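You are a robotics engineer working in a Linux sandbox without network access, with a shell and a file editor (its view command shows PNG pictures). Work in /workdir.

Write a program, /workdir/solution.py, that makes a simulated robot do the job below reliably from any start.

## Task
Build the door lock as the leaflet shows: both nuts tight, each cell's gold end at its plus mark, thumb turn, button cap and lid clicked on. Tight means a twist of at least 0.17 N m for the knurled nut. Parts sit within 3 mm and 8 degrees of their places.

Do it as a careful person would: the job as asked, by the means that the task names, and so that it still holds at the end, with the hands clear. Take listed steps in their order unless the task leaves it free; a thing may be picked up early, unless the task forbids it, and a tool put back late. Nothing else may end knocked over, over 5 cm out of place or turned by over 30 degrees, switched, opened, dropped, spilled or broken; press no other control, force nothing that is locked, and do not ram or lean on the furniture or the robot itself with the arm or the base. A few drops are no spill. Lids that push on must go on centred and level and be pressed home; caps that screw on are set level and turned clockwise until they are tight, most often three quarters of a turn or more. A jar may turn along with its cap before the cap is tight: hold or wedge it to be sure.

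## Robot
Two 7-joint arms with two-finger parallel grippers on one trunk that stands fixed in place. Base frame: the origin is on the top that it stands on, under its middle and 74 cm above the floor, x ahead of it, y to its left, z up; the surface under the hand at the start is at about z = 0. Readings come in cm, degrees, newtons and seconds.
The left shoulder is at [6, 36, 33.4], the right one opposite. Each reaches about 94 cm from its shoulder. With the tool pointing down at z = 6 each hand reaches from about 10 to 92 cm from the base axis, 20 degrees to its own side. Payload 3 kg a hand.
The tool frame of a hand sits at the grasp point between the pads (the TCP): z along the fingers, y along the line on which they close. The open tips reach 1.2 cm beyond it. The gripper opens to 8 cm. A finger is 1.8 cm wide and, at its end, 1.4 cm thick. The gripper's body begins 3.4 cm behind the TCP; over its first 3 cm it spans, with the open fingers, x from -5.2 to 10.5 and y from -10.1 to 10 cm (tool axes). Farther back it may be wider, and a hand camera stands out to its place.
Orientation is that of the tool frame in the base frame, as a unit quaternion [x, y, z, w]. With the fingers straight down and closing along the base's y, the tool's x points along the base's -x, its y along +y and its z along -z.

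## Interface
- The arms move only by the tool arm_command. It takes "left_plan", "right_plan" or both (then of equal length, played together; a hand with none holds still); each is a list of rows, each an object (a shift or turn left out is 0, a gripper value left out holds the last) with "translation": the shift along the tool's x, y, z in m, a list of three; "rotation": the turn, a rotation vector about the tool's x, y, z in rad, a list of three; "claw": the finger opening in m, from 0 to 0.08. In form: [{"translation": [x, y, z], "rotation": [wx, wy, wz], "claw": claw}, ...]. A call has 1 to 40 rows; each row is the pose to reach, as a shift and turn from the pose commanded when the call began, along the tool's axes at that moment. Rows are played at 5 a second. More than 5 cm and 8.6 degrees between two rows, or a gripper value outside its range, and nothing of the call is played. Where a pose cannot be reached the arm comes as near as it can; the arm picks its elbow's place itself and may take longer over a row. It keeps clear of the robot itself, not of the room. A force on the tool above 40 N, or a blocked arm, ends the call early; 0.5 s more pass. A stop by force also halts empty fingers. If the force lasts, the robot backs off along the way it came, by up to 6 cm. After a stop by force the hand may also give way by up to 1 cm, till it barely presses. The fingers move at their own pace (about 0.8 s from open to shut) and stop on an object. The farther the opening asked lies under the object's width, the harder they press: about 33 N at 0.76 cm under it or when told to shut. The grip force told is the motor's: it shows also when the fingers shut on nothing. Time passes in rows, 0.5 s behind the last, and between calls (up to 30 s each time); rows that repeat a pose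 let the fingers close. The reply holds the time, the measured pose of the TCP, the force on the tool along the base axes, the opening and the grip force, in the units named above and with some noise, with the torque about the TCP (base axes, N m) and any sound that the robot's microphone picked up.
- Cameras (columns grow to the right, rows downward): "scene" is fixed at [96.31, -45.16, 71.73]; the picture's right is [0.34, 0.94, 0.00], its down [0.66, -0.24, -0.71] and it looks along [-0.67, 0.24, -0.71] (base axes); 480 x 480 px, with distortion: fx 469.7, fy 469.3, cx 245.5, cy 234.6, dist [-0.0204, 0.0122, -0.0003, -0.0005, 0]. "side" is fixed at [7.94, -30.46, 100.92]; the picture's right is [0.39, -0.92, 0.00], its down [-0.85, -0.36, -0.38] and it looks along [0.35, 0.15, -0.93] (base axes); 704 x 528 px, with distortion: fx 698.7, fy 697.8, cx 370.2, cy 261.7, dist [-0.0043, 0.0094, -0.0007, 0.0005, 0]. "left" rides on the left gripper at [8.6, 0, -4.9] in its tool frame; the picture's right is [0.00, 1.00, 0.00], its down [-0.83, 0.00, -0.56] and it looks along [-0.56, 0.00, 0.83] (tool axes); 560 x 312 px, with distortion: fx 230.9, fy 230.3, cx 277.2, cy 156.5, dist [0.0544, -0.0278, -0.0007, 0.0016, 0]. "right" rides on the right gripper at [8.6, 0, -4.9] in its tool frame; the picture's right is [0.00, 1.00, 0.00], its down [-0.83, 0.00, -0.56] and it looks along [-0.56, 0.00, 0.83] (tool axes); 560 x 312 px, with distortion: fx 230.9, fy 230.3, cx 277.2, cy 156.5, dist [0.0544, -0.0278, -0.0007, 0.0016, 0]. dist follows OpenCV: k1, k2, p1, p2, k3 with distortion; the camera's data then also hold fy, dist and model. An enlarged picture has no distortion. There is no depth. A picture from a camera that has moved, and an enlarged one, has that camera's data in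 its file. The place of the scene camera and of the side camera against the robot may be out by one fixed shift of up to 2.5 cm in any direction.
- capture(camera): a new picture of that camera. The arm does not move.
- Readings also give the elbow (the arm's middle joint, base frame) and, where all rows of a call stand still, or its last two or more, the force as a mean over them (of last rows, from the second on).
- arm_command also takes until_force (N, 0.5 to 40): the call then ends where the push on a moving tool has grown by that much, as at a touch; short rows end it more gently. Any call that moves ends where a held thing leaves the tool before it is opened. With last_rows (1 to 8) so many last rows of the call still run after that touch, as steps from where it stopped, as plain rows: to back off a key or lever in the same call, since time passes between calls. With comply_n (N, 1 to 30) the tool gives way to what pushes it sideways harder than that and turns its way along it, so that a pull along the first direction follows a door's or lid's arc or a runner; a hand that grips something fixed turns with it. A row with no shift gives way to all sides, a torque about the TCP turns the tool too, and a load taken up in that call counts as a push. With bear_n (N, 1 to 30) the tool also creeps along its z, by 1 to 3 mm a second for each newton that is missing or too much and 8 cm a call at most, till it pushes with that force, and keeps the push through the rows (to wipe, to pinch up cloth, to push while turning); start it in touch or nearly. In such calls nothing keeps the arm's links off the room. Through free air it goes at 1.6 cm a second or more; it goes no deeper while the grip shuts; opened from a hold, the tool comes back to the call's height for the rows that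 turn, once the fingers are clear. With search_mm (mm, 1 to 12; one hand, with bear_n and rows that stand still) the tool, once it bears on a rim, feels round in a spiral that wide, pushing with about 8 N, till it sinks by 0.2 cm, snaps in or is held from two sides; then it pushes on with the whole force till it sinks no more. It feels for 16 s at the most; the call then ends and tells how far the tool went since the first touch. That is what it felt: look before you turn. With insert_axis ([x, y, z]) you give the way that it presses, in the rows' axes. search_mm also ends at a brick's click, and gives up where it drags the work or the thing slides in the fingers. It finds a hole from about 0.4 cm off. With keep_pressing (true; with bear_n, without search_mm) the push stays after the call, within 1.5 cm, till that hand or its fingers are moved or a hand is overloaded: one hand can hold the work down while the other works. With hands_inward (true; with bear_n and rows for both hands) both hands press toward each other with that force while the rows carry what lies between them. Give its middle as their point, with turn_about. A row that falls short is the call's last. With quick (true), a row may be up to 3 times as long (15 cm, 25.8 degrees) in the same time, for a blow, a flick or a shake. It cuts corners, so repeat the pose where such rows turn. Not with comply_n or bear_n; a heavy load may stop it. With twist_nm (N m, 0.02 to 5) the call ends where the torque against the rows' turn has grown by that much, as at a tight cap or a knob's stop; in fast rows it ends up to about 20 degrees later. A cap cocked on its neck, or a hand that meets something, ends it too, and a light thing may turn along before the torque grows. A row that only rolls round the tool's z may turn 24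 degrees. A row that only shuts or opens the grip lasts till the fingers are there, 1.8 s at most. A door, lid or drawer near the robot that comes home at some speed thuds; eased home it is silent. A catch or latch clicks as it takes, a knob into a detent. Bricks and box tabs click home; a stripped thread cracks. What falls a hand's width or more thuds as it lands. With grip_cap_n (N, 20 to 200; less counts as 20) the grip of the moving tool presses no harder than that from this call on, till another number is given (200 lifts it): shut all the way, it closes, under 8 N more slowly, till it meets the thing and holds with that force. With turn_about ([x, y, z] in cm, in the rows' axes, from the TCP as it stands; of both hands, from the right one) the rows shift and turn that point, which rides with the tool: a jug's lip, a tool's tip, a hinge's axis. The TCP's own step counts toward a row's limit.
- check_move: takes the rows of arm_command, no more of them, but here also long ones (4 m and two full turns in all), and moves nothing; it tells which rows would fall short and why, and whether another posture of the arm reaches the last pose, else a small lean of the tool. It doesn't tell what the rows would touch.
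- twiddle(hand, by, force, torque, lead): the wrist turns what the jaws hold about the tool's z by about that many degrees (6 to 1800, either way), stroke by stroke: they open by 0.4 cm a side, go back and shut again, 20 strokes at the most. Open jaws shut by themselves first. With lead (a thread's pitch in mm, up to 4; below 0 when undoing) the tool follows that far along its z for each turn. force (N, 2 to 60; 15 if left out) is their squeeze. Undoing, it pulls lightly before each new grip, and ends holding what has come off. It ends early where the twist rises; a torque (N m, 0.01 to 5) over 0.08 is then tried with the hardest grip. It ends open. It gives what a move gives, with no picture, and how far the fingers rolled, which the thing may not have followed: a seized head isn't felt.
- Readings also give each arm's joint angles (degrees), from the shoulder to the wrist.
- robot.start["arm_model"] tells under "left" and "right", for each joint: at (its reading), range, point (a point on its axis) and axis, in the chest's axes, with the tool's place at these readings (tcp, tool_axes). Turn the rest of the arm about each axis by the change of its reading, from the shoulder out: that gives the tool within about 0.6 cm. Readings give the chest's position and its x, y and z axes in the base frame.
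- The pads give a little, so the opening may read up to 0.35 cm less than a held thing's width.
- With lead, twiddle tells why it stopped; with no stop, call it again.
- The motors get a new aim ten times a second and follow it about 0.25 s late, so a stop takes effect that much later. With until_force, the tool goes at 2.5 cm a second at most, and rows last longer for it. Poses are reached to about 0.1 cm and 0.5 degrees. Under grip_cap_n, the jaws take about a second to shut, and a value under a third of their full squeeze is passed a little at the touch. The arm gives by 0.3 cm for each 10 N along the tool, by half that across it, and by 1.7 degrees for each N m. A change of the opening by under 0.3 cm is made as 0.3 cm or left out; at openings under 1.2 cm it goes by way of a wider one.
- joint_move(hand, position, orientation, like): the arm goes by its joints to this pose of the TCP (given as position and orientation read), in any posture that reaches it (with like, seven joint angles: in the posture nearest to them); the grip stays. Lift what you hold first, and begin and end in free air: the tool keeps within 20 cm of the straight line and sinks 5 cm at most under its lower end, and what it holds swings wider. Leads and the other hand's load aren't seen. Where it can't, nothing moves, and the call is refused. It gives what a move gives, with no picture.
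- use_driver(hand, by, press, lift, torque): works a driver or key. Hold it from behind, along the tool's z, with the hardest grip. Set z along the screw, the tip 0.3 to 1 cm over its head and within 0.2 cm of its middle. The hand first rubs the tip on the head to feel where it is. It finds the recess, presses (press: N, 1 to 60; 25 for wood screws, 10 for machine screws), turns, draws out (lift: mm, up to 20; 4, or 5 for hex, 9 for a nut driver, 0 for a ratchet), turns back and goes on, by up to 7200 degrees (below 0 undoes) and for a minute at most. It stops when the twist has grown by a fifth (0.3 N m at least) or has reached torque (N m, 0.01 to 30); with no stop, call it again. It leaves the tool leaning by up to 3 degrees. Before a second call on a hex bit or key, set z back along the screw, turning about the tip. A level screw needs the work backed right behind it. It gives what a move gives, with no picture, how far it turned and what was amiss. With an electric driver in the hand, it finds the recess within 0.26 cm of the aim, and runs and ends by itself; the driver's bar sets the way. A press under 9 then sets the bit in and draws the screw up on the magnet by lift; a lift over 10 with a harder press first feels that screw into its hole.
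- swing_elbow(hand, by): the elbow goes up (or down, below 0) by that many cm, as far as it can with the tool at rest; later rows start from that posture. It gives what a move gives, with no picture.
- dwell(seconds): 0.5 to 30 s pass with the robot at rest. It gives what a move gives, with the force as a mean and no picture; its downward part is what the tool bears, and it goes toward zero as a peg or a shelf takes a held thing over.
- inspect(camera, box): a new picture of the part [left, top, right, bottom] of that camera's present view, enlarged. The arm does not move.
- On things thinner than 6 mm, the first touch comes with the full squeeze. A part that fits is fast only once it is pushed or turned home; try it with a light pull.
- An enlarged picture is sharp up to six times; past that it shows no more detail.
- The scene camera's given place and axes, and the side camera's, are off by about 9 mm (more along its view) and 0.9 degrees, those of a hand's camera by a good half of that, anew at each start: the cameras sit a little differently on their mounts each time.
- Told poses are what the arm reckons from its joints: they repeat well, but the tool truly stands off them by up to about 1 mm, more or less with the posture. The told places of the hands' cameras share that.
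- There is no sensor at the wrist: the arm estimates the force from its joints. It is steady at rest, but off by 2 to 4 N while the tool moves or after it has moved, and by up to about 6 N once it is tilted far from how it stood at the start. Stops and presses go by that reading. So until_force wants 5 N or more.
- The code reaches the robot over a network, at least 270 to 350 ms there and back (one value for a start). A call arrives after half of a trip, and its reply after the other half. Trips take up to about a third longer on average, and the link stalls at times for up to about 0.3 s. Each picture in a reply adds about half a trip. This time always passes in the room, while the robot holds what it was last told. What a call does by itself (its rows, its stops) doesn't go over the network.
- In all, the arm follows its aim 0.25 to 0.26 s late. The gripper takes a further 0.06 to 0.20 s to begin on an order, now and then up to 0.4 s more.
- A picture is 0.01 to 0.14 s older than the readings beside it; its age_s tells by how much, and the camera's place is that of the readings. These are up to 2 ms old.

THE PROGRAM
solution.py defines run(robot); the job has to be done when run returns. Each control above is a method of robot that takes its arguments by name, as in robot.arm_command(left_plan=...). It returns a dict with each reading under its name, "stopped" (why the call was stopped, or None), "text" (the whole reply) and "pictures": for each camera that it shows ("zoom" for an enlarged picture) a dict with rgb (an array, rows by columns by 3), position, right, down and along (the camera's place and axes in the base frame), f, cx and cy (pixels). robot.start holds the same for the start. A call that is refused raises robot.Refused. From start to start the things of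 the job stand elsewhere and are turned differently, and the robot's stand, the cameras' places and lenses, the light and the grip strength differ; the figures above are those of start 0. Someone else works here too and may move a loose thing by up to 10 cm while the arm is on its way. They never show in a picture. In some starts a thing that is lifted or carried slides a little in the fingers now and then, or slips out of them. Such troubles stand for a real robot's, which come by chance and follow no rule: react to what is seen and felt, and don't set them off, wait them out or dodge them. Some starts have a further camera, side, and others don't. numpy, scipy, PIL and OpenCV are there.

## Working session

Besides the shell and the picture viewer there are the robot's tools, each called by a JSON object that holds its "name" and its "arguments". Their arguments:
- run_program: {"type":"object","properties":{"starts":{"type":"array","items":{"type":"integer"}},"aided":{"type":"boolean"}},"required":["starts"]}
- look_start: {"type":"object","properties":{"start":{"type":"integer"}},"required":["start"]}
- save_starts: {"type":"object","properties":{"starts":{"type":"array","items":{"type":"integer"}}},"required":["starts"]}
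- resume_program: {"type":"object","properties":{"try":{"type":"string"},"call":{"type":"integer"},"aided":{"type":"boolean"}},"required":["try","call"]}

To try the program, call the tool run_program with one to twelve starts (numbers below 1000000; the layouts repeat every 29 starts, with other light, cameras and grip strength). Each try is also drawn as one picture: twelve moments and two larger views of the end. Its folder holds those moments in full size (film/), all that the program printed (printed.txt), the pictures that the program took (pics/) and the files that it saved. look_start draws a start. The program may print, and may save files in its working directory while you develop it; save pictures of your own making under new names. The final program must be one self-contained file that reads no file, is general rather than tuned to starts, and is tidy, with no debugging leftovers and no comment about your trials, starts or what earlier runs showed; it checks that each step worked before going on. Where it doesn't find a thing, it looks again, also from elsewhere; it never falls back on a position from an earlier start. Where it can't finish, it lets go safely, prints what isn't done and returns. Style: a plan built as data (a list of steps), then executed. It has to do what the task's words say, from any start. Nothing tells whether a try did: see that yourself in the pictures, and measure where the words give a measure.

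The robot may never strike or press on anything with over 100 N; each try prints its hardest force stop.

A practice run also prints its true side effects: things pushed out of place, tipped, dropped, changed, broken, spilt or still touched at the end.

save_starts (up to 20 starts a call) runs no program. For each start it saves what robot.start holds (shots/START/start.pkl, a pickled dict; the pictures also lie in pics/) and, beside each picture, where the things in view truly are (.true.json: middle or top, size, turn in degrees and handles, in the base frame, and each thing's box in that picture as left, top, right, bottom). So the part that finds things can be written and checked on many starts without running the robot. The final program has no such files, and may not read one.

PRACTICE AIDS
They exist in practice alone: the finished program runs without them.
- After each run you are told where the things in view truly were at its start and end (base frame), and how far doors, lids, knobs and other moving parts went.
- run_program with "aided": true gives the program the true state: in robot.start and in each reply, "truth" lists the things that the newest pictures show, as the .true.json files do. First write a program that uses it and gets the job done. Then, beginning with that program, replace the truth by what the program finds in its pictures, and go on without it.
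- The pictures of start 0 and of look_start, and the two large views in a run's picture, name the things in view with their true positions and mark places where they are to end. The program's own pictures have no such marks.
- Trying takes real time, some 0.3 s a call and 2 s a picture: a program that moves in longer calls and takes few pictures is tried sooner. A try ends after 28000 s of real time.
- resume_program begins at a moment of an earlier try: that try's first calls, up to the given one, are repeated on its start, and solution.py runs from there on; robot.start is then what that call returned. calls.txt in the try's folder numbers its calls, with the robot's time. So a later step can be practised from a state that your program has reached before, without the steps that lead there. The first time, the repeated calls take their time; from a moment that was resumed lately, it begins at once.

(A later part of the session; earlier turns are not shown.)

```bash
cd /workdir; cat src/d_shapes.py
```

```text
# ---------------------------------------------------------------- the lock and its parts
# A part's frame lies on its underside. The base's frame lies on the table, x toward the bolt, y toward the leaflet.

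DECK = 1.6
SLOTS = (-9.0, -7.2, -5.4, -3.6)
STUDS = ((-0.7, 0.5), (9.3, 4.0))
SPINDLE, POST, RING, BOLT_PIN, CRADLE = (4.2, 1.0), (7.1, 1.7), (6.8, 4.25), (6.4, -2.4), (1.0, 3.2)
STEM = (-3.5, -3.6)
ALONG, ACROSS = (0, 180), (90, 270)


def underside(mark):
    return mark.moved(turn(x=180))


def blurred(solid):
    return Solid(solid.points, solid.colour, solid.facing, sharp=False)


def slab(x, y, z, colour, side=None):
    """A box whose top face shows as a face of its own."""
    return [block(x, y, z, colour if side is None else side), patch(x, y, z[1], colour)]


def peg(x, y, z, r, colour, bevel=0.0, side=None):
    return [rod(x, y, z, r, colour if side is None else side, bevel), disc(x, y, z[1], r - bevel, colour)]


def roller(axis, span, z, r, colour):
    """A cylinder that lies along x (axis 0) or y (axis 1) at height z."""
    return rod(0, 0, span, r, colour).moved(shift(z=z) @ (turn(x=-90) if axis else turn(y=90)))


def base_shape():
    solids = [block((-13.12, 13.61), (-7.37, 7.37), (0, 1.26), 'grey', 0.1)]
    solids += slab((-10.7, 10.72), (-5.91, 5.91), (1.26, DECK), 'steel', '')
    solids += [rod(x, y, (1.26, 1.31), 0.36, '') for x in (-12.19, 12.62) for y in (-6.4, 6.4)]
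    solids += [patch((-10.02, -2.55), (-2.55, 2.55), DECK, 'black')]
    solids += [block((x - 0.15, x + 0.15), (-2.55, 2.55), (DECK, 2.26), 'black') for x in np.arange(-9.9, -2, 1.8)]
    for side in (-1, 1):
        section = ((2.95, DECK), (2.95, 2.58), (2.55, DECK), (2.55, 2.32))
        solids.append(Solid([(x, side * y, z) for x in (-10.02, -2.55) for y, z in section], 'black'))
        solids.append(block((9.0, 9.94), sorted(BOLT_PIN[1] + side * np.array([1.05, 1.35])), (DECK, 2.16), ''))
        end = CRADLE[0] + side * np.array([1.75, 1.45, 0.8])
        solids.append(block(sorted(end[:2]), (1.95, 4.45), (DECK, 1.96), 'black'))
        solids += [block(sorted(end[1:]), y, (DECK, 1.96), 'black') for y in ((1.95, 2.25), (4.15, 4.45))]
        x = 1.3 + side * 1.9
        solids += [rod(x, -4.4, (DECK, 2.17), 0.4, 'gold'), rod(x, -4.4, (2.17, 2.87), 0.176, 'gold', 0.05)]
    solids += [rod(*RING, (DECK, 1.99), 1.05, 'black'), disc(*RING, 1.99, 0.75, '')]
    solids += [block((-0.3, 2.9), (-2.2, -1.7), (DECK, 2.15), 'black')]
    solids += peg(*BOLT_PIN, (DECK, 2.68), 0.3, '', 0.1)
    for at, collar, step, r, top in [(STUDS[0], 0.42, 4.63, 0.295, 5.88), (STUDS[1], 0.42, 4.63, 0.295, 5.88),
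                                     (SPINDLE, 0.6, 2.19, 0.295, 6.68), (POST, 0.5, 2.18, 0.245, 3.89)]:
        solids += [rod(*at, (DECK, step), collar, '')] + peg(*at, (step, top), r, '', 0.1)
    return solids


def plus_mark(slot, end):
    """Points on the gold plate that marks the plus end of a slot, if it is at this end."""
    return [(slot + x, y * end, DECK) for x in (-0.38, 0.38) for y in (1.28, 2.12)]


def gear_shape(root, hub, bore, colour):
    return ([blurred(rod(0, 0, (0, 0.55), root + 0.13, colour)), disc(0, 0, 0.6, root, colour)]
            + peg(0, 0, (0.6, 1.6), hub, colour) + [disc(0, 0, 1.6, bore, '')]
            + [underside(disc(0, 0, 0, root, colour)), underside(disc(0, 0, 0, bore, ''))])


def finger_marks(opening):
    """The sides of both fingers that face the camera, in the tool frame."""
    return [Solid([(0.87, side * (opening / 2 + y), z) for y in span for z in (-0.545, 1.115)], colour, (1, 0, 0))
            for side in (-1, 1) for span, colour in (((0.0, 0.936), 'black'), ((0.936, 1.433), 'white'))]


def hand_boxes(opening, closing_to=None):
    """Boxes (low and high corner, tool frame) round fingers, body and camera."""
    inner = (opening if closing_to is None else closing_to) / 2
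    boxes = [((-3.2, -10.3, -13), (3.2, 10.3, -3.4)), ((-5.3, -3, -13), (-3.2, 3, -5.2)),
             ((6.3, -2.3, -9), (11, 2.3, -3.6))]
    for x, thick, z in ((0.9, 1.44, (-0.55, TIP)), (1.07, 1.9, (-1.6, -0.55)), (1.07, 2.65, (-3.4, -1.6))):
        boxes += [((-x, inner, z[0]), (x, opening / 2 + thick, z[1])), ((-x, -opening / 2 - thick, z[0]), (x, -inner, z[1]))]
    return np.array(boxes, float)


def finger_solids(opening):
    return [block(*box.T, '') for box in hand_boxes(opening)[3:]]


@dataclass(eq=False)
class Grip:
    """Where the pads meet a part, how far the tips go past that, the width there, and the turns of the hand that suit.

    Not every grip leaves room for fitting the part.
    """
    centre: tuple
    depth: float
    width: float
    yaws: tuple = ALONG
    fits: bool = False


@dataclass(eq=False)
class Kind:
    """A kind of part. It is the same when turned by `period`, and has about the same colours when moved by `doubts`.

    `falls` are the turns in which it may come to rest after a fall. Each makes a Kind of its own: the same `part`,
    moved by `rest`.
    """
    name: str
    solids: list
    period: float = 360
    grips: tuple = ()
    doubts: tuple = (np.eye(4),)
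    falls: tuple = ()
    part: 'Kind' = None
    rest: np.ndarray = None

    def __post_init__(self):
        if self.part is None:
            self.part, self.rest = self, np.eye(4)

    @cached_property
    def lies(self):
        """The part upright and in each way that it may lie after a fall."""
        return [self, *map(self.fallen, self.falls)]

    def fallen(self, fall):
        rest = shift(*-apply(fall, self.middle)[:2], -(self.points @ fall[2, :3]).min()) @ fall
        solids = placed(self.solids, rest)
        for solid in solids:
            solid.sharp |= fall is not OVER
        grips = []
        for grip in self.grips:
            ways = [(rest @ pose(yaw=yaw + more))[:3, 1] for yaw in grip.yaws for more in range(0, 360, max(self.period, 90))]
            yaws = {round(np.degrees(np.arctan2(-x, y))) % 360 for x, y, z in ways if abs(z) < 0.4}
            grips.append(Grip(apply(rest, grip.centre), grip.depth, grip.width, tuple(sorted(yaws))))
        period = self.period if fall is OVER else 360
        return Kind(self.name, solids, period, tuple(grip for grip in grips if grip.yaws),
                    tuple(turn(z=yaw) for yaw in range(0, period, 30)), part=self, rest=rest)

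    def perched(self, at):
        """The part turned as at this pose, with every grip in which the pads would meet it squarely from both sides."""
        kind = self.fallen(shift(*-at[:3, 3]) @ at)
        skin, grips = np.vstack([s.skin(0.12) for s in kind.solids if s.facing is None]), {}
        for grip, depth, yaw in itertools.product(self.grips, (0.55, 0.3, 0.05), range(0, 180, 10)):
            place = pose(apply(kind.rest, grip.centre), yaw)
            local = apply(inv(place), skin)
            local = local[(np.abs(local[:, :2]) < (0.9, 4.4)).all(1) & (local[:, 2] > -depth)]
            low, high = local[:, 1].min(initial=9), local[:, 1].max(initial=-9)
            near, far = (local[(np.abs(local[:, 1] - side) < 0.05) & (local[:, 2] > 0.12 - depth)][:, ::2] for side in (low, high))
            askew = cdist(near, far).min(initial=9) / (high - low)
            if askew < 0.3 and 0.7 < high - low < 7:
                way = (*np.round(place[:3, 3] / 0.3), depth, round(yaw / 30))
                option = Grip(apply(place, [0, (low + high) / 2, 0]), depth, high - low, (yaw, yaw + 180))
                grips[way] = min(grips.get(way, (np.inf,)), (high - low + askew, option), key=lambda item: item[0])
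        return replace(kind, grips=tuple(grip for _, grip in sorted(grips.values(), key=lambda item: item[0])), doubts=(np.eye(4),))

    @cached_property
    def points(self):
        return np.vstack([s.points for s in self.solids])

    @cached_property
    def radius(self):
        return norm(self.points[:, :2]).max()

    @cached_property
    def height(self):
        return self.points[:, 2].max()

    @cached_property
    def middle(self):
        """About where the weight is."""
        return self.skin.mean(0)

    @cached_property
    def lift(self):
        """The height of the hand at which the part clears the lock."""
        return 11 + self.height + self.radius / 7

    @cached_property
    def core(self):
        """Points all through the inside."""
        spans = zip(self.points.min(0), self.points.max(0))
        grid = np.array(list(itertools.product(*(np.linspace(low, high, 13) for low, high in spans))))
        return grid[depth_in(grid, self.solids) > 0.05]

    @cached_property
    def skin(self):
        """Points all over the surface."""
        return np.vstack([s.skin(0.25 + self.radius / 40) for s in self.solids if s.facing is None])


ROUND = 15
EITHER_WAY = (np.eye(4), turn(z=180))
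SIDE, OVER = turn(x=90), turn(x=180)
BASE = Kind('base', base_shape())
CELL = Kind('cell', [roller(1, (-2.5, 0.9), 0.7, 0.7, 'teal'), roller(1, (0.9, 2.36), 0.7, 0.7, 'gold'),
                     roller(1, (2.36, 2.5), 0.7, 0.22, '')],
            360, (Grip((0, 0, 0.75), 0.35, 5.0, fits=True), Grip((0, 0, 0.75), 0.25, 1.4, ACROSS),
                  *(Grip((0, y, 0.7), 0.48, 1.4, ACROSS) for y in (0, 1.4, -1.4))), EITHER_WAY, (SIDE,))
BUZZER = Kind('buzzer', [*peg(0, 0, (0, 1.3), 0.69, 'dark'), disc(0, 0, 1.3, 0.14, ''), underside(disc(0, 0, 0, 0.69, 'dark'))],
              ROUND, (Grip((0, 0, 1.02), 0.32, 1.4, fits=True), *(Grip((0, 0, z), 0.55, 1.4) for z in (0.75, 0.4))),
              falls=(SIDE, OVER))
BOLT = Kind('bolt', slab((-3.17, 1.86), (-1, 1), (0, 1.2), 'steel')
            + [block((1.86, 3.2), (-0.98, 0.98), (0, 1.3), 'gold', 0.2), disc(-2.14, 0, 1.2, 0.38, ''),
               underside(disc(-2.14, 0, 0, 0.38, ''))],
            360, (Grip((-0.65, 0, 0.7), 0.4, 2.0, fits=True), Grip((-0.5, 0, 0.9), 0.3, 2.0, fits=True),
                  Grip((0, 0, 0.95), 0.3, 6.4, ACROSS, True), Grip((-2, 0, 1.0), 0.3, 2.0, fits=True), Grip((1.5, 0, 0.7), 0.4, 2.0)),
            EITHER_WAY, (SIDE, turn(y=90), turn(y=-90)))
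BOARD = Kind('board', slab((-2.49, 2.49), (-1.79, 1.79), (0, 0.17), 'board')
             + [block((-0.95, 0.95), (-0.9, 0.5), (0.17, 1.6), 'blue', 0.08),
                block((1.55, 2.24), (0.2, 1.4), (0.17, 0.67), 'white'),
                block((-2.15, -1.25), (0.35, 1.25), (0.17, 0.33), 'black')]
             + [mark for x in (-1.9, 1.9) for mark in (disc(x, -1.18, 0.17, 0.26, ''), underside(disc(x, 1.18, 0, 0.26, '')))],
             360, (Grip((0, -0.2, 1.1), 0.55, 1.4, fits=True), Grip((0, -0.2, 1.25), 0.4, 1.9, ACROSS),
                   Grip((0, 0, 0.1), 0.5, 3.6), Grip((0, 0, 0.1), 0.5, 5.0, ACROSS)),
             falls=(OVER, turn(x=-145), turn(x=123)))
MOTOR = Kind('motor', [block((-1.4, 1.4), (-0.89, 0.89), (0, 1.7), 'steel', 0.28), patch((-1.19, -0.6), (-0.6, 0.6), 1.71, 'red'),
                       roller(0, (1.4, 2.0), 0.88, 0.15, ''), roller(0, (2.0, 3.63), 0.88, 0.36, 'white')],
             360, (Grip((0.1, 0, 1.0), 0.4, 1.8, fits=True), Grip((1.1, 0, 0.88), 0.55, 5.0, ACROSS),
                   Grip((0, 0, 0.85), 0.55, 1.8)), falls=(SIDE, turn(x=-90), OVER, turn(y=-90)))
LARGE_GEAR = Kind('large gear', gear_shape(1.65, 0.85, 0.34, 'white'),
                  ROUND, (Grip((0, 0, 1.25), 0.47, 1.7, fits=True), Grip((0, 0, 0.35), 0.5, 3.1)),
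                  falls=(SIDE, turn(x=124), OVER))
SMALL_GEAR = Kind('small gear', gear_shape(1.07, 0.65, 0.29, 'orange'),
                  ROUND, (Grip((0, 0, 1.25), 0.43, 1.3, fits=True), Grip((0, 0, 0.35), 0.5, 2.1)), falls=(turn(x=112), OVER))
COVER = Kind('cover', slab((-6.29, 6.29), (-5.79, 5.79), (0, 3.4), 'steel', '')
             + peg(-0.1, 1, (3.4, 4.5), 2.1, 'steel', side='') + [disc(-0.1, 1, 4.5, 0.38, '')]
             + [disc(x - 4.3, y, 3.4, 0.4, '') for x, y in STUDS] + peg(*STEM, (3.4, 4.0), 0.4, '', 0.08),
             360, (Grip((-0.1, 1, 4.1), 0.52, 4.2, tuple(np.arange(22.5, 360, 45)), True),),
             tuple(turn(z=yaw) for yaw in range(0, 360, 90)))
NUT = Kind('nut', [blurred(rod(0, 0, (0, 0.37), 0.72, 'gold')), rod(0, 0, (0.35, 1.34), 1.215, 'gold'),
                   disc(0, 0, 1.4, 1.19, 'gold'), disc(0, 0, 1.4, 0.317, ''),
                   underside(disc(0, 0, -0.33, 1.19, 'gold')), underside(disc(0, 0, 0, 0.317, ''))],
           ROUND, (Grip((0, 0, 0.85), 0.45, 2.4, fits=True), Grip((0, 0, 0.6), 0.55, 2.4)), falls=(shift(z=-0.2) @ SIDE, OVER))
CAP = Kind('button cap', peg(0, 0, (0, 1.2), 0.945, 'red', 0.1)
           + [underside(disc(0, 0, 0, 0.945, 'red')), underside(disc(0, 0, 0, 0.44, ''))],
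           ROUND, (Grip((0, 0, 0.7), 0.42, 1.9, fits=True), Grip((0, 0, 0.35), 0.55, 1.9)), falls=(turn(x=84), OVER))
TURN = Kind('thumb turn', [rod(0, 0, (0, 0.7), 1.49, 'black'), block((-1.69, 1.69), (-0.445, 0.445), (0.67, 2.2), 'black', 0.28),
                           underside(disc(0, 0, 0, 0.36, ''))],
            180, (Grip((0, 0, 1.55), 0.6, 0.9, fits=True), Grip((0, 0, 1.45), 0.45, 3.4, ACROSS), Grip((0, 0, 0.4), 0.5, 2.9)),
            tuple(turn(z=a) for a in range(0, 180, 20)), (turn(x=122), turn(y=77), OVER))
LID = Kind('lid', [block((-4.1, 4.1), (-3.3, 3.3), (-0.1, 2.2), 'black', 0.22),
                   block((-1.77, 1.77), (-0.6, 0.6), (1.95, 3.2), 'grey', 0.28)],
           180, (Grip((0, 0, 2.8), 0.42, 1.2, fits=True), Grip((0, 0, 2.8), 0.42, 3.4, ACROSS), Grip((0, 0, 1.2), 0.5, 6.6)),
           falls=(SIDE, turn(y=90), turn(x=160), OVER))
RACK = Kind('rack', [block((-7.4, 7.4), (-1.49, 1.49), (0, 0.5), 'wood', 0.05)]
            + [block((x + side - 0.125, x + side + 0.125), (-1.49, 1.49), (0.5, 0.9), 'wood')
               for x in (-5.7, -1.9, 1.9, 5.7) for side in (-0.87, 0.87)],
            180, (), tuple(shift(x) for x in np.linspace(-3.8, 3.8, 9)))
LEAFLET_STAND = Solid([(x, y, z) for x in (-21, 21) for y, z in ((0, 0), (14.4, 26.6), (20, 26.6), (20, 0))], '')
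BEHIND_BASE = Solid([(x, y, z) for x in (-30, 30) for y, z in ((22, 0), (34, 28), (42, 28), (42, 0))], '')
PARTS = {CELL: 4, BUZZER: 1, BOLT: 1, BOARD: 1, MOTOR: 1, LARGE_GEAR: 1, SMALL_GEAR: 1, COVER: 1, NUT: 2, CAP: 1, TURN: 1, LID: 1}
```

```bash
cd /workdir; cat src/e_vision.py src/f_bench.py
```

```text
# ---------------------------------------------------------------- finding things by their colours
# A colour is a range of brightness, red and blue (logs, against green), all taken against the table top's colour.
# The table top itself is greener in shadow and paler where it shines.

COLOURS = {
    'black': ((-9, -1.05), (-0.35, 0.3), (-0.3, 0.3)),
    'dark': ((-9, -0.3), (-0.35, 0.3), (-0.3, 0.3)),
    'grey': ((-0.9, 0.3), (0.0, 0.2), (0.1, 0.3)),
    'steel': ((-0.85, 0.9), (0.02, 0.22), (0.03, 0.26)),
    'white': ((-0.15, 0.9), (0.08, 0.24), (-0.02, 0.18)),
    'paper': ((-0.9, 0.9), (0.08, 0.26), (-0.05, 0.18)),
    'gold': ((-1.7, 0.8), (0.12, 0.48), (-1.6, -0.14)),
    'wood': ((-0.9, 0.5), (0.24, 0.55), (-0.5, -0.12)),
    'orange': ((-1.9, 0.5), (0.5, 1.5), (-2.2, -0.35)),
    'red': ((-1.4, 0.3), (0.5, 1.9), (-0.25, 0.2)),
    'teal': ((-1.4, 0.2), (-1.4, -0.3), (0.05, 0.35)),
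    'blue': ((-1.8, 0.2), (-1.3, -0.1), (0.45, 1.2)),
    'board': ((-2.3, -0.15), (-1.7, -0.12), (-0.8, 0.0)),
}
TABLE_PALENESS = ((-1.5, -0.8, -0.3, 0, 0.35), (-0.1, -0.065, -0.035, 0, 0.07))


def shade(picture, colour):
    """How well each pixel has this colour, from 0 to 1."""
    if not picture.shades:
        logs = np.log(cv2.GaussianBlur(picture.rgb.astype(np.float32), (0, 0), 0.6) + 4)
        few = logs[::3, ::3].reshape(-1, 3)
        green = few[:, 1] - (few[:, 0] + few[:, 2]) / 2
        top = few[(green > 0.07) & (green < 0.3) & (few[:, 1] > 4.2)]
        logs -= np.median(top, axis=0) if len(top) > 0.03 * len(few) else np.log([150, 172, 152])
        light, red, blue = logs.mean(2), logs[..., 0] - logs[..., 1], logs[..., 2] - logs[..., 1]
        glare = picture.shades['glare'] = ((picture.rgb[..., 0].astype(np.float32) - 228) / 12).clip(0, 1)
        picture.shades['tones'] = light, red, blue
        dark = np.clip(-light, 0, 1.5)
        pale = (red + blue) / 2 - np.interp(light, *TABLE_PALENESS)
        picture.shades['table'] = np.min([(0.07 - pale) / 0.03, (pale + 0.09 + 0.08 * dark) / 0.04, (light + 1.4) / 0.4,
                                          (0.12 + 0.06 * dark - np.abs(red - blue + 0.015)) / 0.04, (0.48 - light) / 0.1,
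                                          1 - glare], axis=0).clip(0, 1)
    if colour not in picture.shades:
        tones, table = picture.shades['tones'], picture.shades['table']
        beyond = [np.maximum(lo - value, value - hi) / soft
                  for value, (lo, hi), soft in zip(tones, COLOURS[colour], (0.3, 0.06, 0.06))]
        own = (1 - np.max(beyond, axis=0)).clip(0, 1)
        if colour == 'black':
            own = np.maximum(own, 0.65 * shade(picture, 'dark'))
        else:
            own = np.maximum(own, 0.25) * (1 - 0.9 * table)
        if colour in ('gold', 'steel', 'white'):
            warm = colour == 'gold' and tones[1] - tones[2] > 0.14
            own = np.maximum(own, picture.shades['glare'] * (0.6 + 0.25 * warm))
        picture.shades[colour] = own
    return picture.shades[colour]


@cache
def probes(kind):
    """Points by colour on what shows of a kind from above, places that ring it, and the points of its rim next to them."""
    cell = kind.radius / 50
    corner = kind.points.min(0)[:2] - 22 * cell
    size = ((np.ptp(kind.points, axis=0)[1::-1]) / cell).astype(int) + 45
    grid = np.stack(np.meshgrid(*map(np.arange, size[::-1])), -1) * cell + corner
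    which, top = np.zeros(size, np.uint8), np.zeros(size)
    for k, solid in enumerate(kind.solids):
        up = solid.planes if solid.facing is None else np.array([np.r_[solid.facing, -solid.facing @ solid.points[0]]])
        up = up[up[:, 2] > 0.05]
        rim = cv2.convexHull(((solid.points[:, :2] - corner) / cell * 16).astype(np.int32))
        height = np.min(-(grid @ up[:, :2].T + up[:, 3]) / up[:, 2], axis=-1, initial=99)
        shows = (cv2.fillConvexPoly(0 * which, rim, 1, shift=4) > 0) & (height > top - 0.02) & (height < 99)
        which[shows], top[shows] = k + 1, height[shows]
    surface = np.dstack([grid, top])

    def spread(mask, count):
        cells = np.argwhere(mask)
        chosen, gap = [0], norm(cells - cells[0])
        while len(chosen) < min(count, len(cells)):
            chosen.append(gap.argmax())
            gap = np.minimum(gap, norm(cells - cells[chosen[-1]]))
        return tuple(cells[chosen].T)

    inner = {}
    for colour in sorted({s.colour for s in kind.solids} - {''}):
        mask = np.isin(which, [k + 1 for k, s in enumerate(kind.solids) if s.colour == colour])
        depth = ndimage.distance_transform_edt(mask) * cell
        if depth.max() > 0.15:
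            count = int(np.clip(np.sqrt(mask.sum()) / 2.5, 4, 30))
            inner[colour] = surface[spread(depth >= min(0.15 + kind.radius / 30, 0.6 * depth.max()), count)]
    away, nearest = ndimage.distance_transform_edt(which == 0, return_indices=True)
    ring = spread(np.abs(away - min(0.25 / cell + 2, 20)) < 1, 24)
    return inner, grid[ring], surface[tuple(nearest)][ring]


def match(picture, kind, places, z=0.0):
    """How well the picture shows this kind standing at each place (x, y, yaw), from 0 to 1."""
    view = inv(picture.at).astype(np.float32)
    c, s = (f(np.radians(places[:, 2:])).astype(np.float32) for f in (np.cos, np.sin))
    x, y = places[:, :1].astype(np.float32), places[:, 1:2].astype(np.float32)

    def turned(p):
        p = p.astype(np.float32)
        return c * p[:, 0] - s * p[:, 1], s * p[:, 0] + c * p[:, 1]

    def seen(image, p, height):
        dx, dy = turned(p)
        world = np.stack([x + dx, y + dy, 0 * dx + z + height], -1, dtype=np.float32)
        uv = picture.pixels(world @ view[:3, :3].T + view[:3, 3]).astype(np.float32)
        return np.vstack([cv2.remap(image, part, None, cv2.INTER_LINEAR)
                          for part in np.array_split(uv, 1 + len(uv) // 30000)]).mean(1)

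    inner, ring, rim = probes(kind)
    fresh = 1 - 0.6 * picture.known * (z < 1 and kind is not CELL)
    shares = [seen(shade(picture, colour) * fresh, p, p[:, 2]) for colour, p in inner.items()]
    weights = np.sqrt([len(p) for p in inner.values()])
    inside = np.exp(np.average(np.log(np.array(shares) * 0.9 + 0.1), axis=0, weights=weights))
    if z > 1:
        return inside
    dx, dy = turned(ring - rim[:, :2])
    behind = dx * (picture.at[0, 3] - x) + dy * (picture.at[1, 3] - y) < 0
    around = seen(np.maximum(shade(picture, 'table'), 0.9 * picture.known), ring, rim[:, 2] * behind)
    return inside * (0.15 + 0.85 * around ** 2)


def spot(picture, kind, middle, reach, count=1, yaws=None, z=0.0, usable=None):
    """The best matches (score, pose) of a kind that stands at height z within reach of a point."""
    step = np.clip(kind.radius / 9, 0.25, 0.6)
    line = np.arange(-reach, reach + step / 2, step)
    grid = np.stack(np.meshgrid(line, line), -1).reshape(-1, 2) + np.asarray(middle)[:2]
    inner = probes(kind)[0]
    colour = min(inner, key=lambda name: (name in ('white', 'steel', 'grey', 'paper', 'gold'), -len(inner[name])))
    key = inner[colour][norm(inner[colour] - inner[colour].mean(0)).argmin()]
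    local = apply(inv(picture.at), np.c_[grid, np.full(len(grid), z + key[2])])
    uv = picture.pixels(local)
    ahead = picture.inside(uv) & (local[:, 2] > 3)
    seeds = grid[ahead][shade(picture, colour)[tuple(np.rint(uv[ahead, ::-1]).astype(int).T)] > 0.55]
    if usable:
        seeds = seeds[usable(np.c_[seeds, np.full(len(seeds), z + key[2])])]
    seeds = seeds[::1 + len(seeds) // 2500]
    places = np.vstack([np.c_[seeds - pose(yaw=yaw)[:2, :2] @ key[:2], np.full(len(seeds), yaw)]
                        for yaw in (np.arange(0, kind.period, ROUND) if yaws is None else yaws)])
    found = []
    scores = match(picture, kind, places, z) if len(places) else np.zeros(0)
    while len(found) < count + 1 and len(scores) and scores.max() > 0.2:
        best = places[scores.argmax()]
        scores[norm(places[:, :2] - best[:2]) < min(kind.radius, 1.2 + kind.radius / 4)] = 0
        for scale in (1, 0.5, 0.25):
            near = best + scale * np.array(list(itertools.product(
                step * np.arange(-2, 3) / 2, step * np.arange(-2, 3) / 2, [0] if kind.period == ROUND else [-8, -4, 0, 4, 8])))
            value = match(picture, kind, near, z)
            best = np.average(near, axis=0, weights=np.exp((value - value.max()) / 0.01))
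        found.append((float(value.max()), pose((*best[:2], z), best[2])))
    return sorted(found, key=lambda item: -item[0])


def spot_leaflet(picture, base, hiding):
    """The leaflet's pose behind the base, and at how many points its white margin stands out there."""
    def paper_at(inset):
        rim = [(x, inset, 0) for x in range(-20, 21, 2)] + [(side * (21 - inset), y, 0) for side in (-1, 1) for y in range(1, 11)]
        local = apply(turn(x=61.5), rim) @ views[:, :3, :3].swapaxes(1, 2) + views[:, None, :3, 3]
        return sample(paper, picture.pixels(local) + 1)

    picture.account_for(hiding)
    paper = np.pad(np.where(picture.known, np.nan, shade(picture, 'paper')), 1, constant_values=np.nan)
    places = np.array([base @ pose((x, y, 0), yaw) for x, y, yaw in itertools.product(
        np.arange(-12, 12, 0.5), np.arange(20, 33, 0.4), np.arange(-9, 10, 1.5))])
    views = inv(picture.at) @ places
    scores = np.nansum(paper_at(0.5) - paper_at(-0.6), axis=1)
    return places[scores.argmax()], scores.max()


# ---------------------------------------------------------------- fitting a shape to the edges in pictures

def outline(picture, solids, T, hiding):
    """Points on the edges that should show, and the edges' normals in the picture."""
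    view = inv(picture.at) @ T
    eye = inv(view)[:3, 3]
    points, normals = [np.zeros((0, 3))], [np.zeros((0, 2))]
    for solid in solids:
        local = apply(view, solid.points)
        toward = eye - solid.points[0]
        if not solid.sharp or local[:, 2].min() < 0.5 or solid.facing is not None and toward @ solid.facing < 0.15 * norm(toward):
            continue
        flat = local[:, :2] / local[:, 2:] * picture.focal
        first = cv2.convexHull(flat.astype(np.float32), returnPoints=False)[:, 0]
        second = np.roll(first, -1)
        run = flat[second] - flat[first]
        ends = np.r_[0, np.cumsum(norm(run))]
        at = np.arange(2, ends[-1], max(4, ends[-1] / 250))
        side = np.searchsorted(ends, at) - 1
        share = ((at - ends[side]) / norm(run[side]))[:, None]
        points.append(solid.points[first[side]] * (1 - share) + solid.points[second[side]] * share)
        normals.append(run[side, ::-1] * [1, -1] / norm(run[side])[:, None])
    points, normals = np.vstack(points), np.vstack(normals)
    local = apply(view, points)
    keep = picture.inside(picture.pixels(local), 4) & (norm(local[:, :2]) < 1.5 * local[:, 2])
    keep[keep] = ~blocked(eye, points[keep], solids)
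    keep[keep] = ~blocked(picture.at[:3, 3], apply(T, points[keep]), hiding)
    return points[keep], normals[keep]


def nearest_edges(picture, uv, normals, reach):
    """The offsets along the normals of the best edges within `reach` pixels, and their contrast."""
    pitch = max(0.5, reach.max() / 30)
    lag = max(1, round(1 / pitch))
    steps = np.arange(-int(reach.max() / pitch) - lag - 1, int(reach.max() / pitch) + lag + 2) * pitch
    along = normals[:, ::-1] * [-1, 1]
    profile = sum(sample(picture.light, (uv + k * along)[:, None] + steps[:, None] * normals[:, None]) for k in (-1, 0, 1)) / 3
    rise, contrast = (norm(p[:, 2 * lag:] - p[:, :-2 * lag]) for p in (profile, tone(profile)))
    steps = steps[lag:-lag]
    peaks = contrast[:, 1:-1] * (rise[:, 1:-1] >= rise[:, :-2]) * (rise[:, 1:-1] > rise[:, 2:])
    peaks *= np.abs(steps[1:-1]) <= reach[:, None]
    best = np.argmax(np.sqrt(peaks) * np.exp(-(steps[1:-1] / reach[:, None]) ** 2), axis=1)
    rows = np.arange(len(uv))
    before, top, after = (rise[rows, best + k] for k in range(3))
    between_steps = (0.5 * (before - after) / np.minimum(before - 2 * top + after, -1e-9)).clip(-0.5, 0.5)
    return steps[best + 1] + pitch * between_steps, peaks[rows, best]


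def fit(views, solids, guess, spread, reach=0.3, start=None):
    """The pose that lays a shape on the edges of the views (picture, solids in the way), and the share of edges found.

    `spread` tells how far the pose may be off the guess, along and about the shape's axes.
    """
    T = guess if start is None else start
    trust = 1 / np.square(np.array(spread, float))
    found = 0.0
    for span in np.geomspace(reach, 0.06, 3 + int(np.log2(reach / 0.06) * 1.5)):
        slopes, misses, weights, scales, hits = [], [], [], [], []
        for picture, hiding in views:
            points, normals = outline(picture, solids, T, hiding)
            if len(points) < 8:
                continue
            view = inv(picture.at) @ T
            local = apply(view, points)
            uv, size = picture.pixels(local), local[:, 2] / picture.focal[0]
            offset, contrast = nearest_edges(picture, uv, normals, np.maximum(span / size, 1.6))
            moves = [picture.pixels(apply(view @ twist(v), points)) - uv for v in 1e-3 * np.eye(6)]
            slopes.append(np.array([(m * normals).sum(1) * size / 1e-3 for m in moves]).T)
            misses.append(offset * size)
            scales.append(np.maximum(span / 3.5, 0.6 * size))
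            hits.append(contrast > 0.6)
            weights.append(hits[-1] * np.minimum(contrast / 2, 1) * min(1, 150 / len(points)) / (0.03 ** 2 + size ** 2 / 2))
        if not slopes:
            return T, 0.0
        J, miss, weight, scale, hit = (np.concatenate(a) for a in (slopes, misses, weights, scales, hits))
        step, off = np.zeros(6), untwist(inv(guess) @ T)
        for ease in (3, 2, 1.5, 1, 1, 1):
            w = weight / (1 + ((miss - J @ step) / (ease * scale)) ** 2) ** 2
            step = np.linalg.solve(J.T @ (J * w[:, None]) + np.diag(trust), J.T @ (w * miss) - trust * off)
        T = T @ twist(step)
        found = float(np.mean(hit & (np.abs(miss - J @ step) < scale + 0.02)))
    return T, found


def likeness(picture, kind, at):
    """How well the colours show this kind at about this pose."""
    near = np.array([*at[:2, 3], yaw_of(at)]) + 0.15 * np.array(list(itertools.product((-1, 0, 1), (-1, 0, 1), [0])))
    return match(picture, kind, near, at[2, 3]).max()


def marks_shown(picture, kind, at):
    """How many of the holes and dots that a kind turns to the camera stand out there, less those that do not."""
    count = 0
    for mark in placed([s for s in kind.solids if s.facing is not None and not s.colour], at):
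        middle = mark.points.mean(0)
        toward = picture.at[:3, 3] - middle
        if toward @ mark.facing > 0.4 * norm(toward):
            inner, outer = (np.median(sample(picture.light, picture.project(middle + scale * (mark.points - middle))[None]).sum(-1))
                            for scale in (0.5, 1.6))
            count += 1 if abs(np.log((inner + 0.003) / (outer + 0.003))) > 0.35 else -1
    return count


def identify(view, kinds, guess, known):
    """Which of the kinds the view shows at about the guess, and its level pose; None if it shows none of them.

    The kind and pose that account for the most edges win; the first kind, at the guess, has a start, and needs
    less proof if it is `known` to have lain there.
    """
    picture, found = view[0], []
    for kind in kinds:
        slack = 0.05 if kind.part is kind else 4
        best = 0
        for start in [guess] * (kind is kinds[0]) + [at for _, at in spot(picture, kind, guess[:3, 3], 1.5, z=guess[2, 3])]:
            for doubt in kind.doubts:
                at, edges = fit([view], kind.solids, start @ doubt, (0.8, 0.8, 0.03 + slack / 40, slack, slack, 8), 0.5)
                colours, count = likeness(picture, kind, at) + 0.2, len(outline(picture, kind.solids, at, view[1])[0])
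                best = max(best, edges * colours)
                LAST.append((kind, edges, edges * colours, at, count))
                expected = kind is kinds[0] and abs(wrap(yaw_of(at) - yaw_of(guess), kind.period)) < 30
                ease = 0.75 if known and expected and norm((at - guess)[:2, 3]) < 0.8 else 1
                plain = edges > 0.8 and (kind.part is kind or colours > 0.5)
                fair = edges * colours > ease * (0.6 if kind.part in (BUZZER, TURN) else 0.38)
                if plain or fair and edges > (0.52 if kind.radius < 3 else 0.4):
                    yaw = yaw_of(guess) + wrap(yaw_of(at) - yaw_of(guess), kind.period)
                    weight = count * (edges - 0.5 + 0.07 * expected) * colours * 1.5 ** np.sign(marks_shown(picture, kind, at))
                    found.append((weight, kind, pose((*at[:2, 3], guess[2, 3]), yaw)))
            if best > 0.75:
                break
    return max(found, key=lambda item: item[0])[1:] if found else None


LAST = []


# ---------------------------------------------------------------- finding a part that lies anyhow

TILTS = (np.eye(4), turn(x=24), turn(x=-24), turn(y=24), turn(y=-24))


class Scan:
    """A picture made ready for trying a shape at all points of a grid at once, to within `slack`."""
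    SHRINK, WAYS = 3, 8

    def __init__(self, picture, grid, slack):
        self.picture = picture
        self.size = np.array([picture.width, picture.height]) // self.SHRINK
        u, v = (picture.project(grid) // self.SHRINK).clip(0, self.size - 1).astype(int).T
        self.index = v * self.size[0] + u
        dx, dy = (cv2.Sobel(tone(picture.light), -1, *order) / 4 for order in ((1, 0), (0, 1)))
        whole = np.hypot(norm(dx), norm(dy)) + 1e-6
        width = 2 * round(slack * picture.focal[0] / norm(grid.mean(0) - picture.at[:3, 3])) + 1
        spot_of_slack = cv2.getStructuringElement(cv2.MORPH_ELLIPSE, (width, width))
        self.maps = {colour: self.shrunk(shade(picture, colour)) for colour in COLOURS}
        for way in range(self.WAYS):
            across = norm(dx * np.cos(way * np.pi / self.WAYS) + dy * np.sin(way * np.pi / self.WAYS))
            strength = ((across - 0.4) / 1.2).clip(0, 1) * (across / whole) ** 16
            self.maps[way] = self.shrunk(cv2.dilate(cv2.blur(strength, (3, 3)), spot_of_slack))

    def shrunk(self, image):
        small = cv2.resize(image.astype(np.float32), tuple(self.size), interpolation=cv2.INTER_AREA)
        return np.pad(small, self.size[::-1, None])

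    def scores(self, kind, at):
        """How well edges and colours show a kind, turned as at this pose, with its middle at each point of the grid."""
        def mean(names, points):
            offsets = np.rint((self.picture.project(apply(at, points)) - middle) / self.SHRINK).astype(int)
            total = sum(self.maps[name][v:v + height, u:u + width]
                        for name, (u, v) in zip(names, (offsets + self.size).clip(0, 2 * self.size)))
            return total / len(points)

        (width, height), middle = self.size, self.picture.project(apply(at, kind.middle))
        points, normals = outline(self.picture, kind.solids, at, [])
        ways = np.rint(np.arctan2(normals[:, 1], normals[:, 0]) / np.pi * self.WAYS).astype(int) % self.WAYS
        few = slice(None, None, 1 + len(points) // 60)
        inner = probes(kind)[0]
        colours = np.exp(np.average([np.log(0.1 + 0.9 * mean(itertools.repeat(colour), p)) for colour, p in inner.items()],
                                    axis=0, weights=np.sqrt([len(p) for p in inner.values()])))
        return (mean(ways[few], points[few]) * colours).ravel()[self.index]


def proof(views, kind, at):
    """The share of a kind's edges that the views show at about this pose, its colours there, and the number of edges."""
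    found = []
    for view in views:
        picture = view[0]
        seen, edges = fit([view], kind.solids, at, (0.1, 0.1, 0.1, 1, 1, 1), 0.12)
        inner = probes(kind)[0]
        shares = [sample(shade(picture, colour), picture.project(apply(seen, p))[None]).mean() for colour, p in inner.items()]
        colours = np.exp(np.average(np.log(np.array(shares) * 0.9 + 0.1), weights=np.sqrt([len(p) for p in inner.values()])))
        found.append((edges, colours, len(outline(picture, kind.solids, seen, view[1])[0])))
    edges, colours, counts = np.array(found).T
    return (*np.average([edges, colours], axis=1, weights=counts + 1), counts.mean())


def discover(views, part, middle, reach, solids, phantoms):
    """How far views from several sides can be trusted to show a part near a point, among solids, with its kind and pose.

    From a trust of 1 up there is no doubt. `phantoms` are places where a part was seen before but proved not to be.
    """
    step = max(0.25, part.radius / 12)
    line = np.arange(-reach, reach, step)
    grid = np.stack(np.meshgrid(line, line, np.arange(0.3, 10, step)), -1).reshape(-1, 3)
    grid = grid[norm(grid[:, :2]) < reach] + [*middle[:2], 0]
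    grid = grid[depth_in(grid, solids) < 0]
    scans = [Scan(picture, grid, step * 0.7) for picture, _ in views]
    starts = []
    for kind, tilt in itertools.product(part.lies, TILTS):
        for yaw in np.arange(0, kind.period if tilt is TILTS[0] else 360, 15 if tilt is TILTS[0] else 30):
            at = pose(middle, yaw) @ tilt @ shift(*-kind.middle)
            scores = sum(scan.scores(kind, at) for scan in scans) / len(scans)
            starts.append((scores.max() * (1 if tilt is TILTS[0] else 0.95), kind, shift(*grid[scores.argmax()] - middle) @ at))
    found = []
    for score, kind, at in sorted(starts, key=lambda start: -start[0])[:40]:
        centre = shift(*kind.middle)
        at = fit(views, placed(kind.solids, inv(centre)), at @ centre, (0.6, 0.6, 0.6, 15, 15, 15), 0.5)[0] @ inv(centre)
        core, skin = apply(at, kind.core), apply(at, kind.skin)
        sunk = np.mean((depth_in(core, solids) > 0.1) | (core[:, 2] < -0.1))
        afloat = min(skin[:, 2].min(), -depth_in(skin, solids).max()) > 0.35
        edges, colours, count = proof(views, kind, at)
        trust = min(edges / 0.64, colours / 0.66) - 0.5 * afloat - 0.2 * sum(norm(skin.mean(0) - p) < 1 for p in phantoms)
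        LAST.append((kind, edges, colours, at, count, sunk, score))
        if sunk < (0.3 if part in (COVER, LID) else 0.1) and edges * (colours + 0.2) > 0.45 and trust > 0.5:
            found.append((trust >= 1, count * (edges - 0.4) * (colours + 0.2), trust, kind, at))
    return max(found, key=lambda item: item[:2])[2:] if found else (0, None, None)


# ---------------------------------------------------------------- how a hand's camera sits on its mount

def mount_by_fingers(picture, opening, mount=None):
    """The camera's offset from its told pose that lays the fingers on their edges in the picture."""
    tool, marks = picture.tool, finger_marks(opening)
    if mount is None:
        offsets = np.stack(np.mgrid[-1.6:1.6:33j, -1.6:1.6:33j, -2.6:2.6:27j], -1).reshape(-1, 1, 3)
        picture.at, tones = tool @ MOUNT, tone(picture.light)
        points, normals = (a[::3] for a in outline(picture, marks, tool, []))
        uv = picture.pixels(apply(inv(MOUNT), points) - offsets)
        rise = norm(sample(tones, uv + 1.5 * normals) - sample(tones, uv - 1.5 * normals))
        pads, backs = (picture.pixels(apply(inv(MOUNT), np.vstack([(m.points + m.points.mean(0)) / 2 for m in marks[k::2]]))
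                                      - offsets) for k in (0, 1))
        contrast = sample(tones[..., 1], backs).min(1) - sample(tones[..., 1], pads).max(1)
        mount = shift(*offsets[(np.minimum(rise, 4).mean(1) + np.minimum(contrast, 2) / 2).argmax(), 0])
    picture.at = tool @ MOUNT @ mount
    seen, found = fit([(picture, [])], marks, tool, (1, 1, 1, 0.01, 0.01, 2), 0.15)
    return inv(MOUNT) @ inv(seen) @ picture.at, found


def mount_by_base(picture, base):
    """The camera's offset with its tilt and height set right, given the pose in which it sees the base."""
    fingers = shift(*apply(picture.tool, [0.9, 0, 0.3]))
    level = pose(yaw=yaw_of(base)) @ inv(base)
    level[:3, 3] = 0
    right = fingers @ level @ inv(fingers)
    sight = (fingers - picture.at)[:3, 3]
    return inv(picture.tool @ MOUNT) @ shift(*-sight / sight[2] * (right @ base)[2, 3]) @ right @ picture.at


# ---------------------------------------------------------------- what lies where

@dataclass(eq=False)
class Thing:
    """A thing at its level pose. One that has `strayed` from where it first lay may lie in any way."""
    kind: Kind
    at: np.ndarray
    fitted: bool = False
    strayed: bool = False

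    @property
    def fallen(self):
        return self.kind is not self.kind.part

    @property
    def perched(self):
        """Whether it rests on or against another thing, in a way of its own."""
        return self.kind not in self.kind.part.lies

    @property
    def solids(self):
        return placed(self.kind.solids, self.at)

    @property
    def points(self):
        return apply(self.at, self.kind.points)

    @property
    def middle(self):
        return apply(self.at, self.kind.middle)

    @property
    def xy(self):
        return self.at[:2, 3]

    def surround(self, margin):
        """Points that enclose all that the thing may take up, and a margin."""
        points = np.vstack([apply(self.at @ doubt, self.kind.points) for doubt in self.kind.doubts])
        return (points[:, None] + circle(0, 0, 0, margin, 4)).reshape(-1, 3)


class Bench:
    """The things on the table, as last seen, the places from which things have gone, and points on what is `fixed`."""

    def __init__(self, things=()):
        self.things, self.gaps, self.fixed = list(things), [], np.zeros((0, 3))

    def forget(self, thing):
        self.things.remove(thing)
        self.gaps.append(thing.xy)

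    def first(self, kind):
        return next((t for t in self.things if t.kind is kind), None)

    def loose(self, kind):
        return [t for t in self.things if t.kind.part is kind and not t.fitted]

    def lacks(self, kind):
        return PARTS.get(kind, 1) - sum(t.kind.part is kind for t in self.things)

    def has_room(self, thing):
        """Whether a thing could lie there without being inside another; a cell may lie on the rack."""
        top = apply(thing.at, np.vstack(list(probes(thing.kind)[0].values()))) * [1, 1, 0]
        others = [t for t in self.near(thing.xy, thing.kind.radius, [thing]) if {t.kind, thing.kind} != {CELL, RACK}]
        return not others or blocked(np.array([*thing.xy, 999]), top, [s for t in others for s in t.solids]).mean() < 0.2

    def clearance(self, thing):
        """The gap between a thing and the others, as seen from above."""
        return cdist(thing.points[:, :2], self.skin(thing.xy, thing.kind.radius + 3, [thing])[:, :2]).min(initial=3)

    def ground(self, thing):
        """The height at which a loose thing lies: on the table, or a cell on the rack."""
        rack = self.first(RACK)
        on_rack = rack and thing.kind is CELL and np.all(np.abs(apply(inv(rack.at), thing.at[:3, 3])[:2]) < (7.4, 1.2))
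        return 0.5 if on_rack else 0.0

    def stray(self, kind, at):
        """The thing that is seen at this pose: one that lies level on the table, or else one that is perched."""
        level = Thing(kind, pose(at[:3, 3], yaw_of(at)), strayed=True)
        if tilt_of(at) < 7 and abs(at[2, 3] - self.ground(level)) < 0.35:
            return level
        perched = kind.part.perched(at @ kind.rest)
        return Thing(perched, at @ kind.rest @ inv(perched.rest), strayed=True)

    def near(self, xy, reach, without=()):
        return [t for t in self.things if t not in without and norm(t.xy - xy[:2]) < reach + t.kind.radius]

    def solids(self, xy, reach, without=()):
        return [s for t in self.near(xy, reach, without) for s in t.solids]

    def skin(self, xy, reach, without=()):
        fixed = self.fixed[norm(self.fixed[:, :2] - xy[:2]) < reach]
        return np.vstack([fixed, *(apply(t.at, t.kind.skin) for t in self.near(xy, reach, without))])
```

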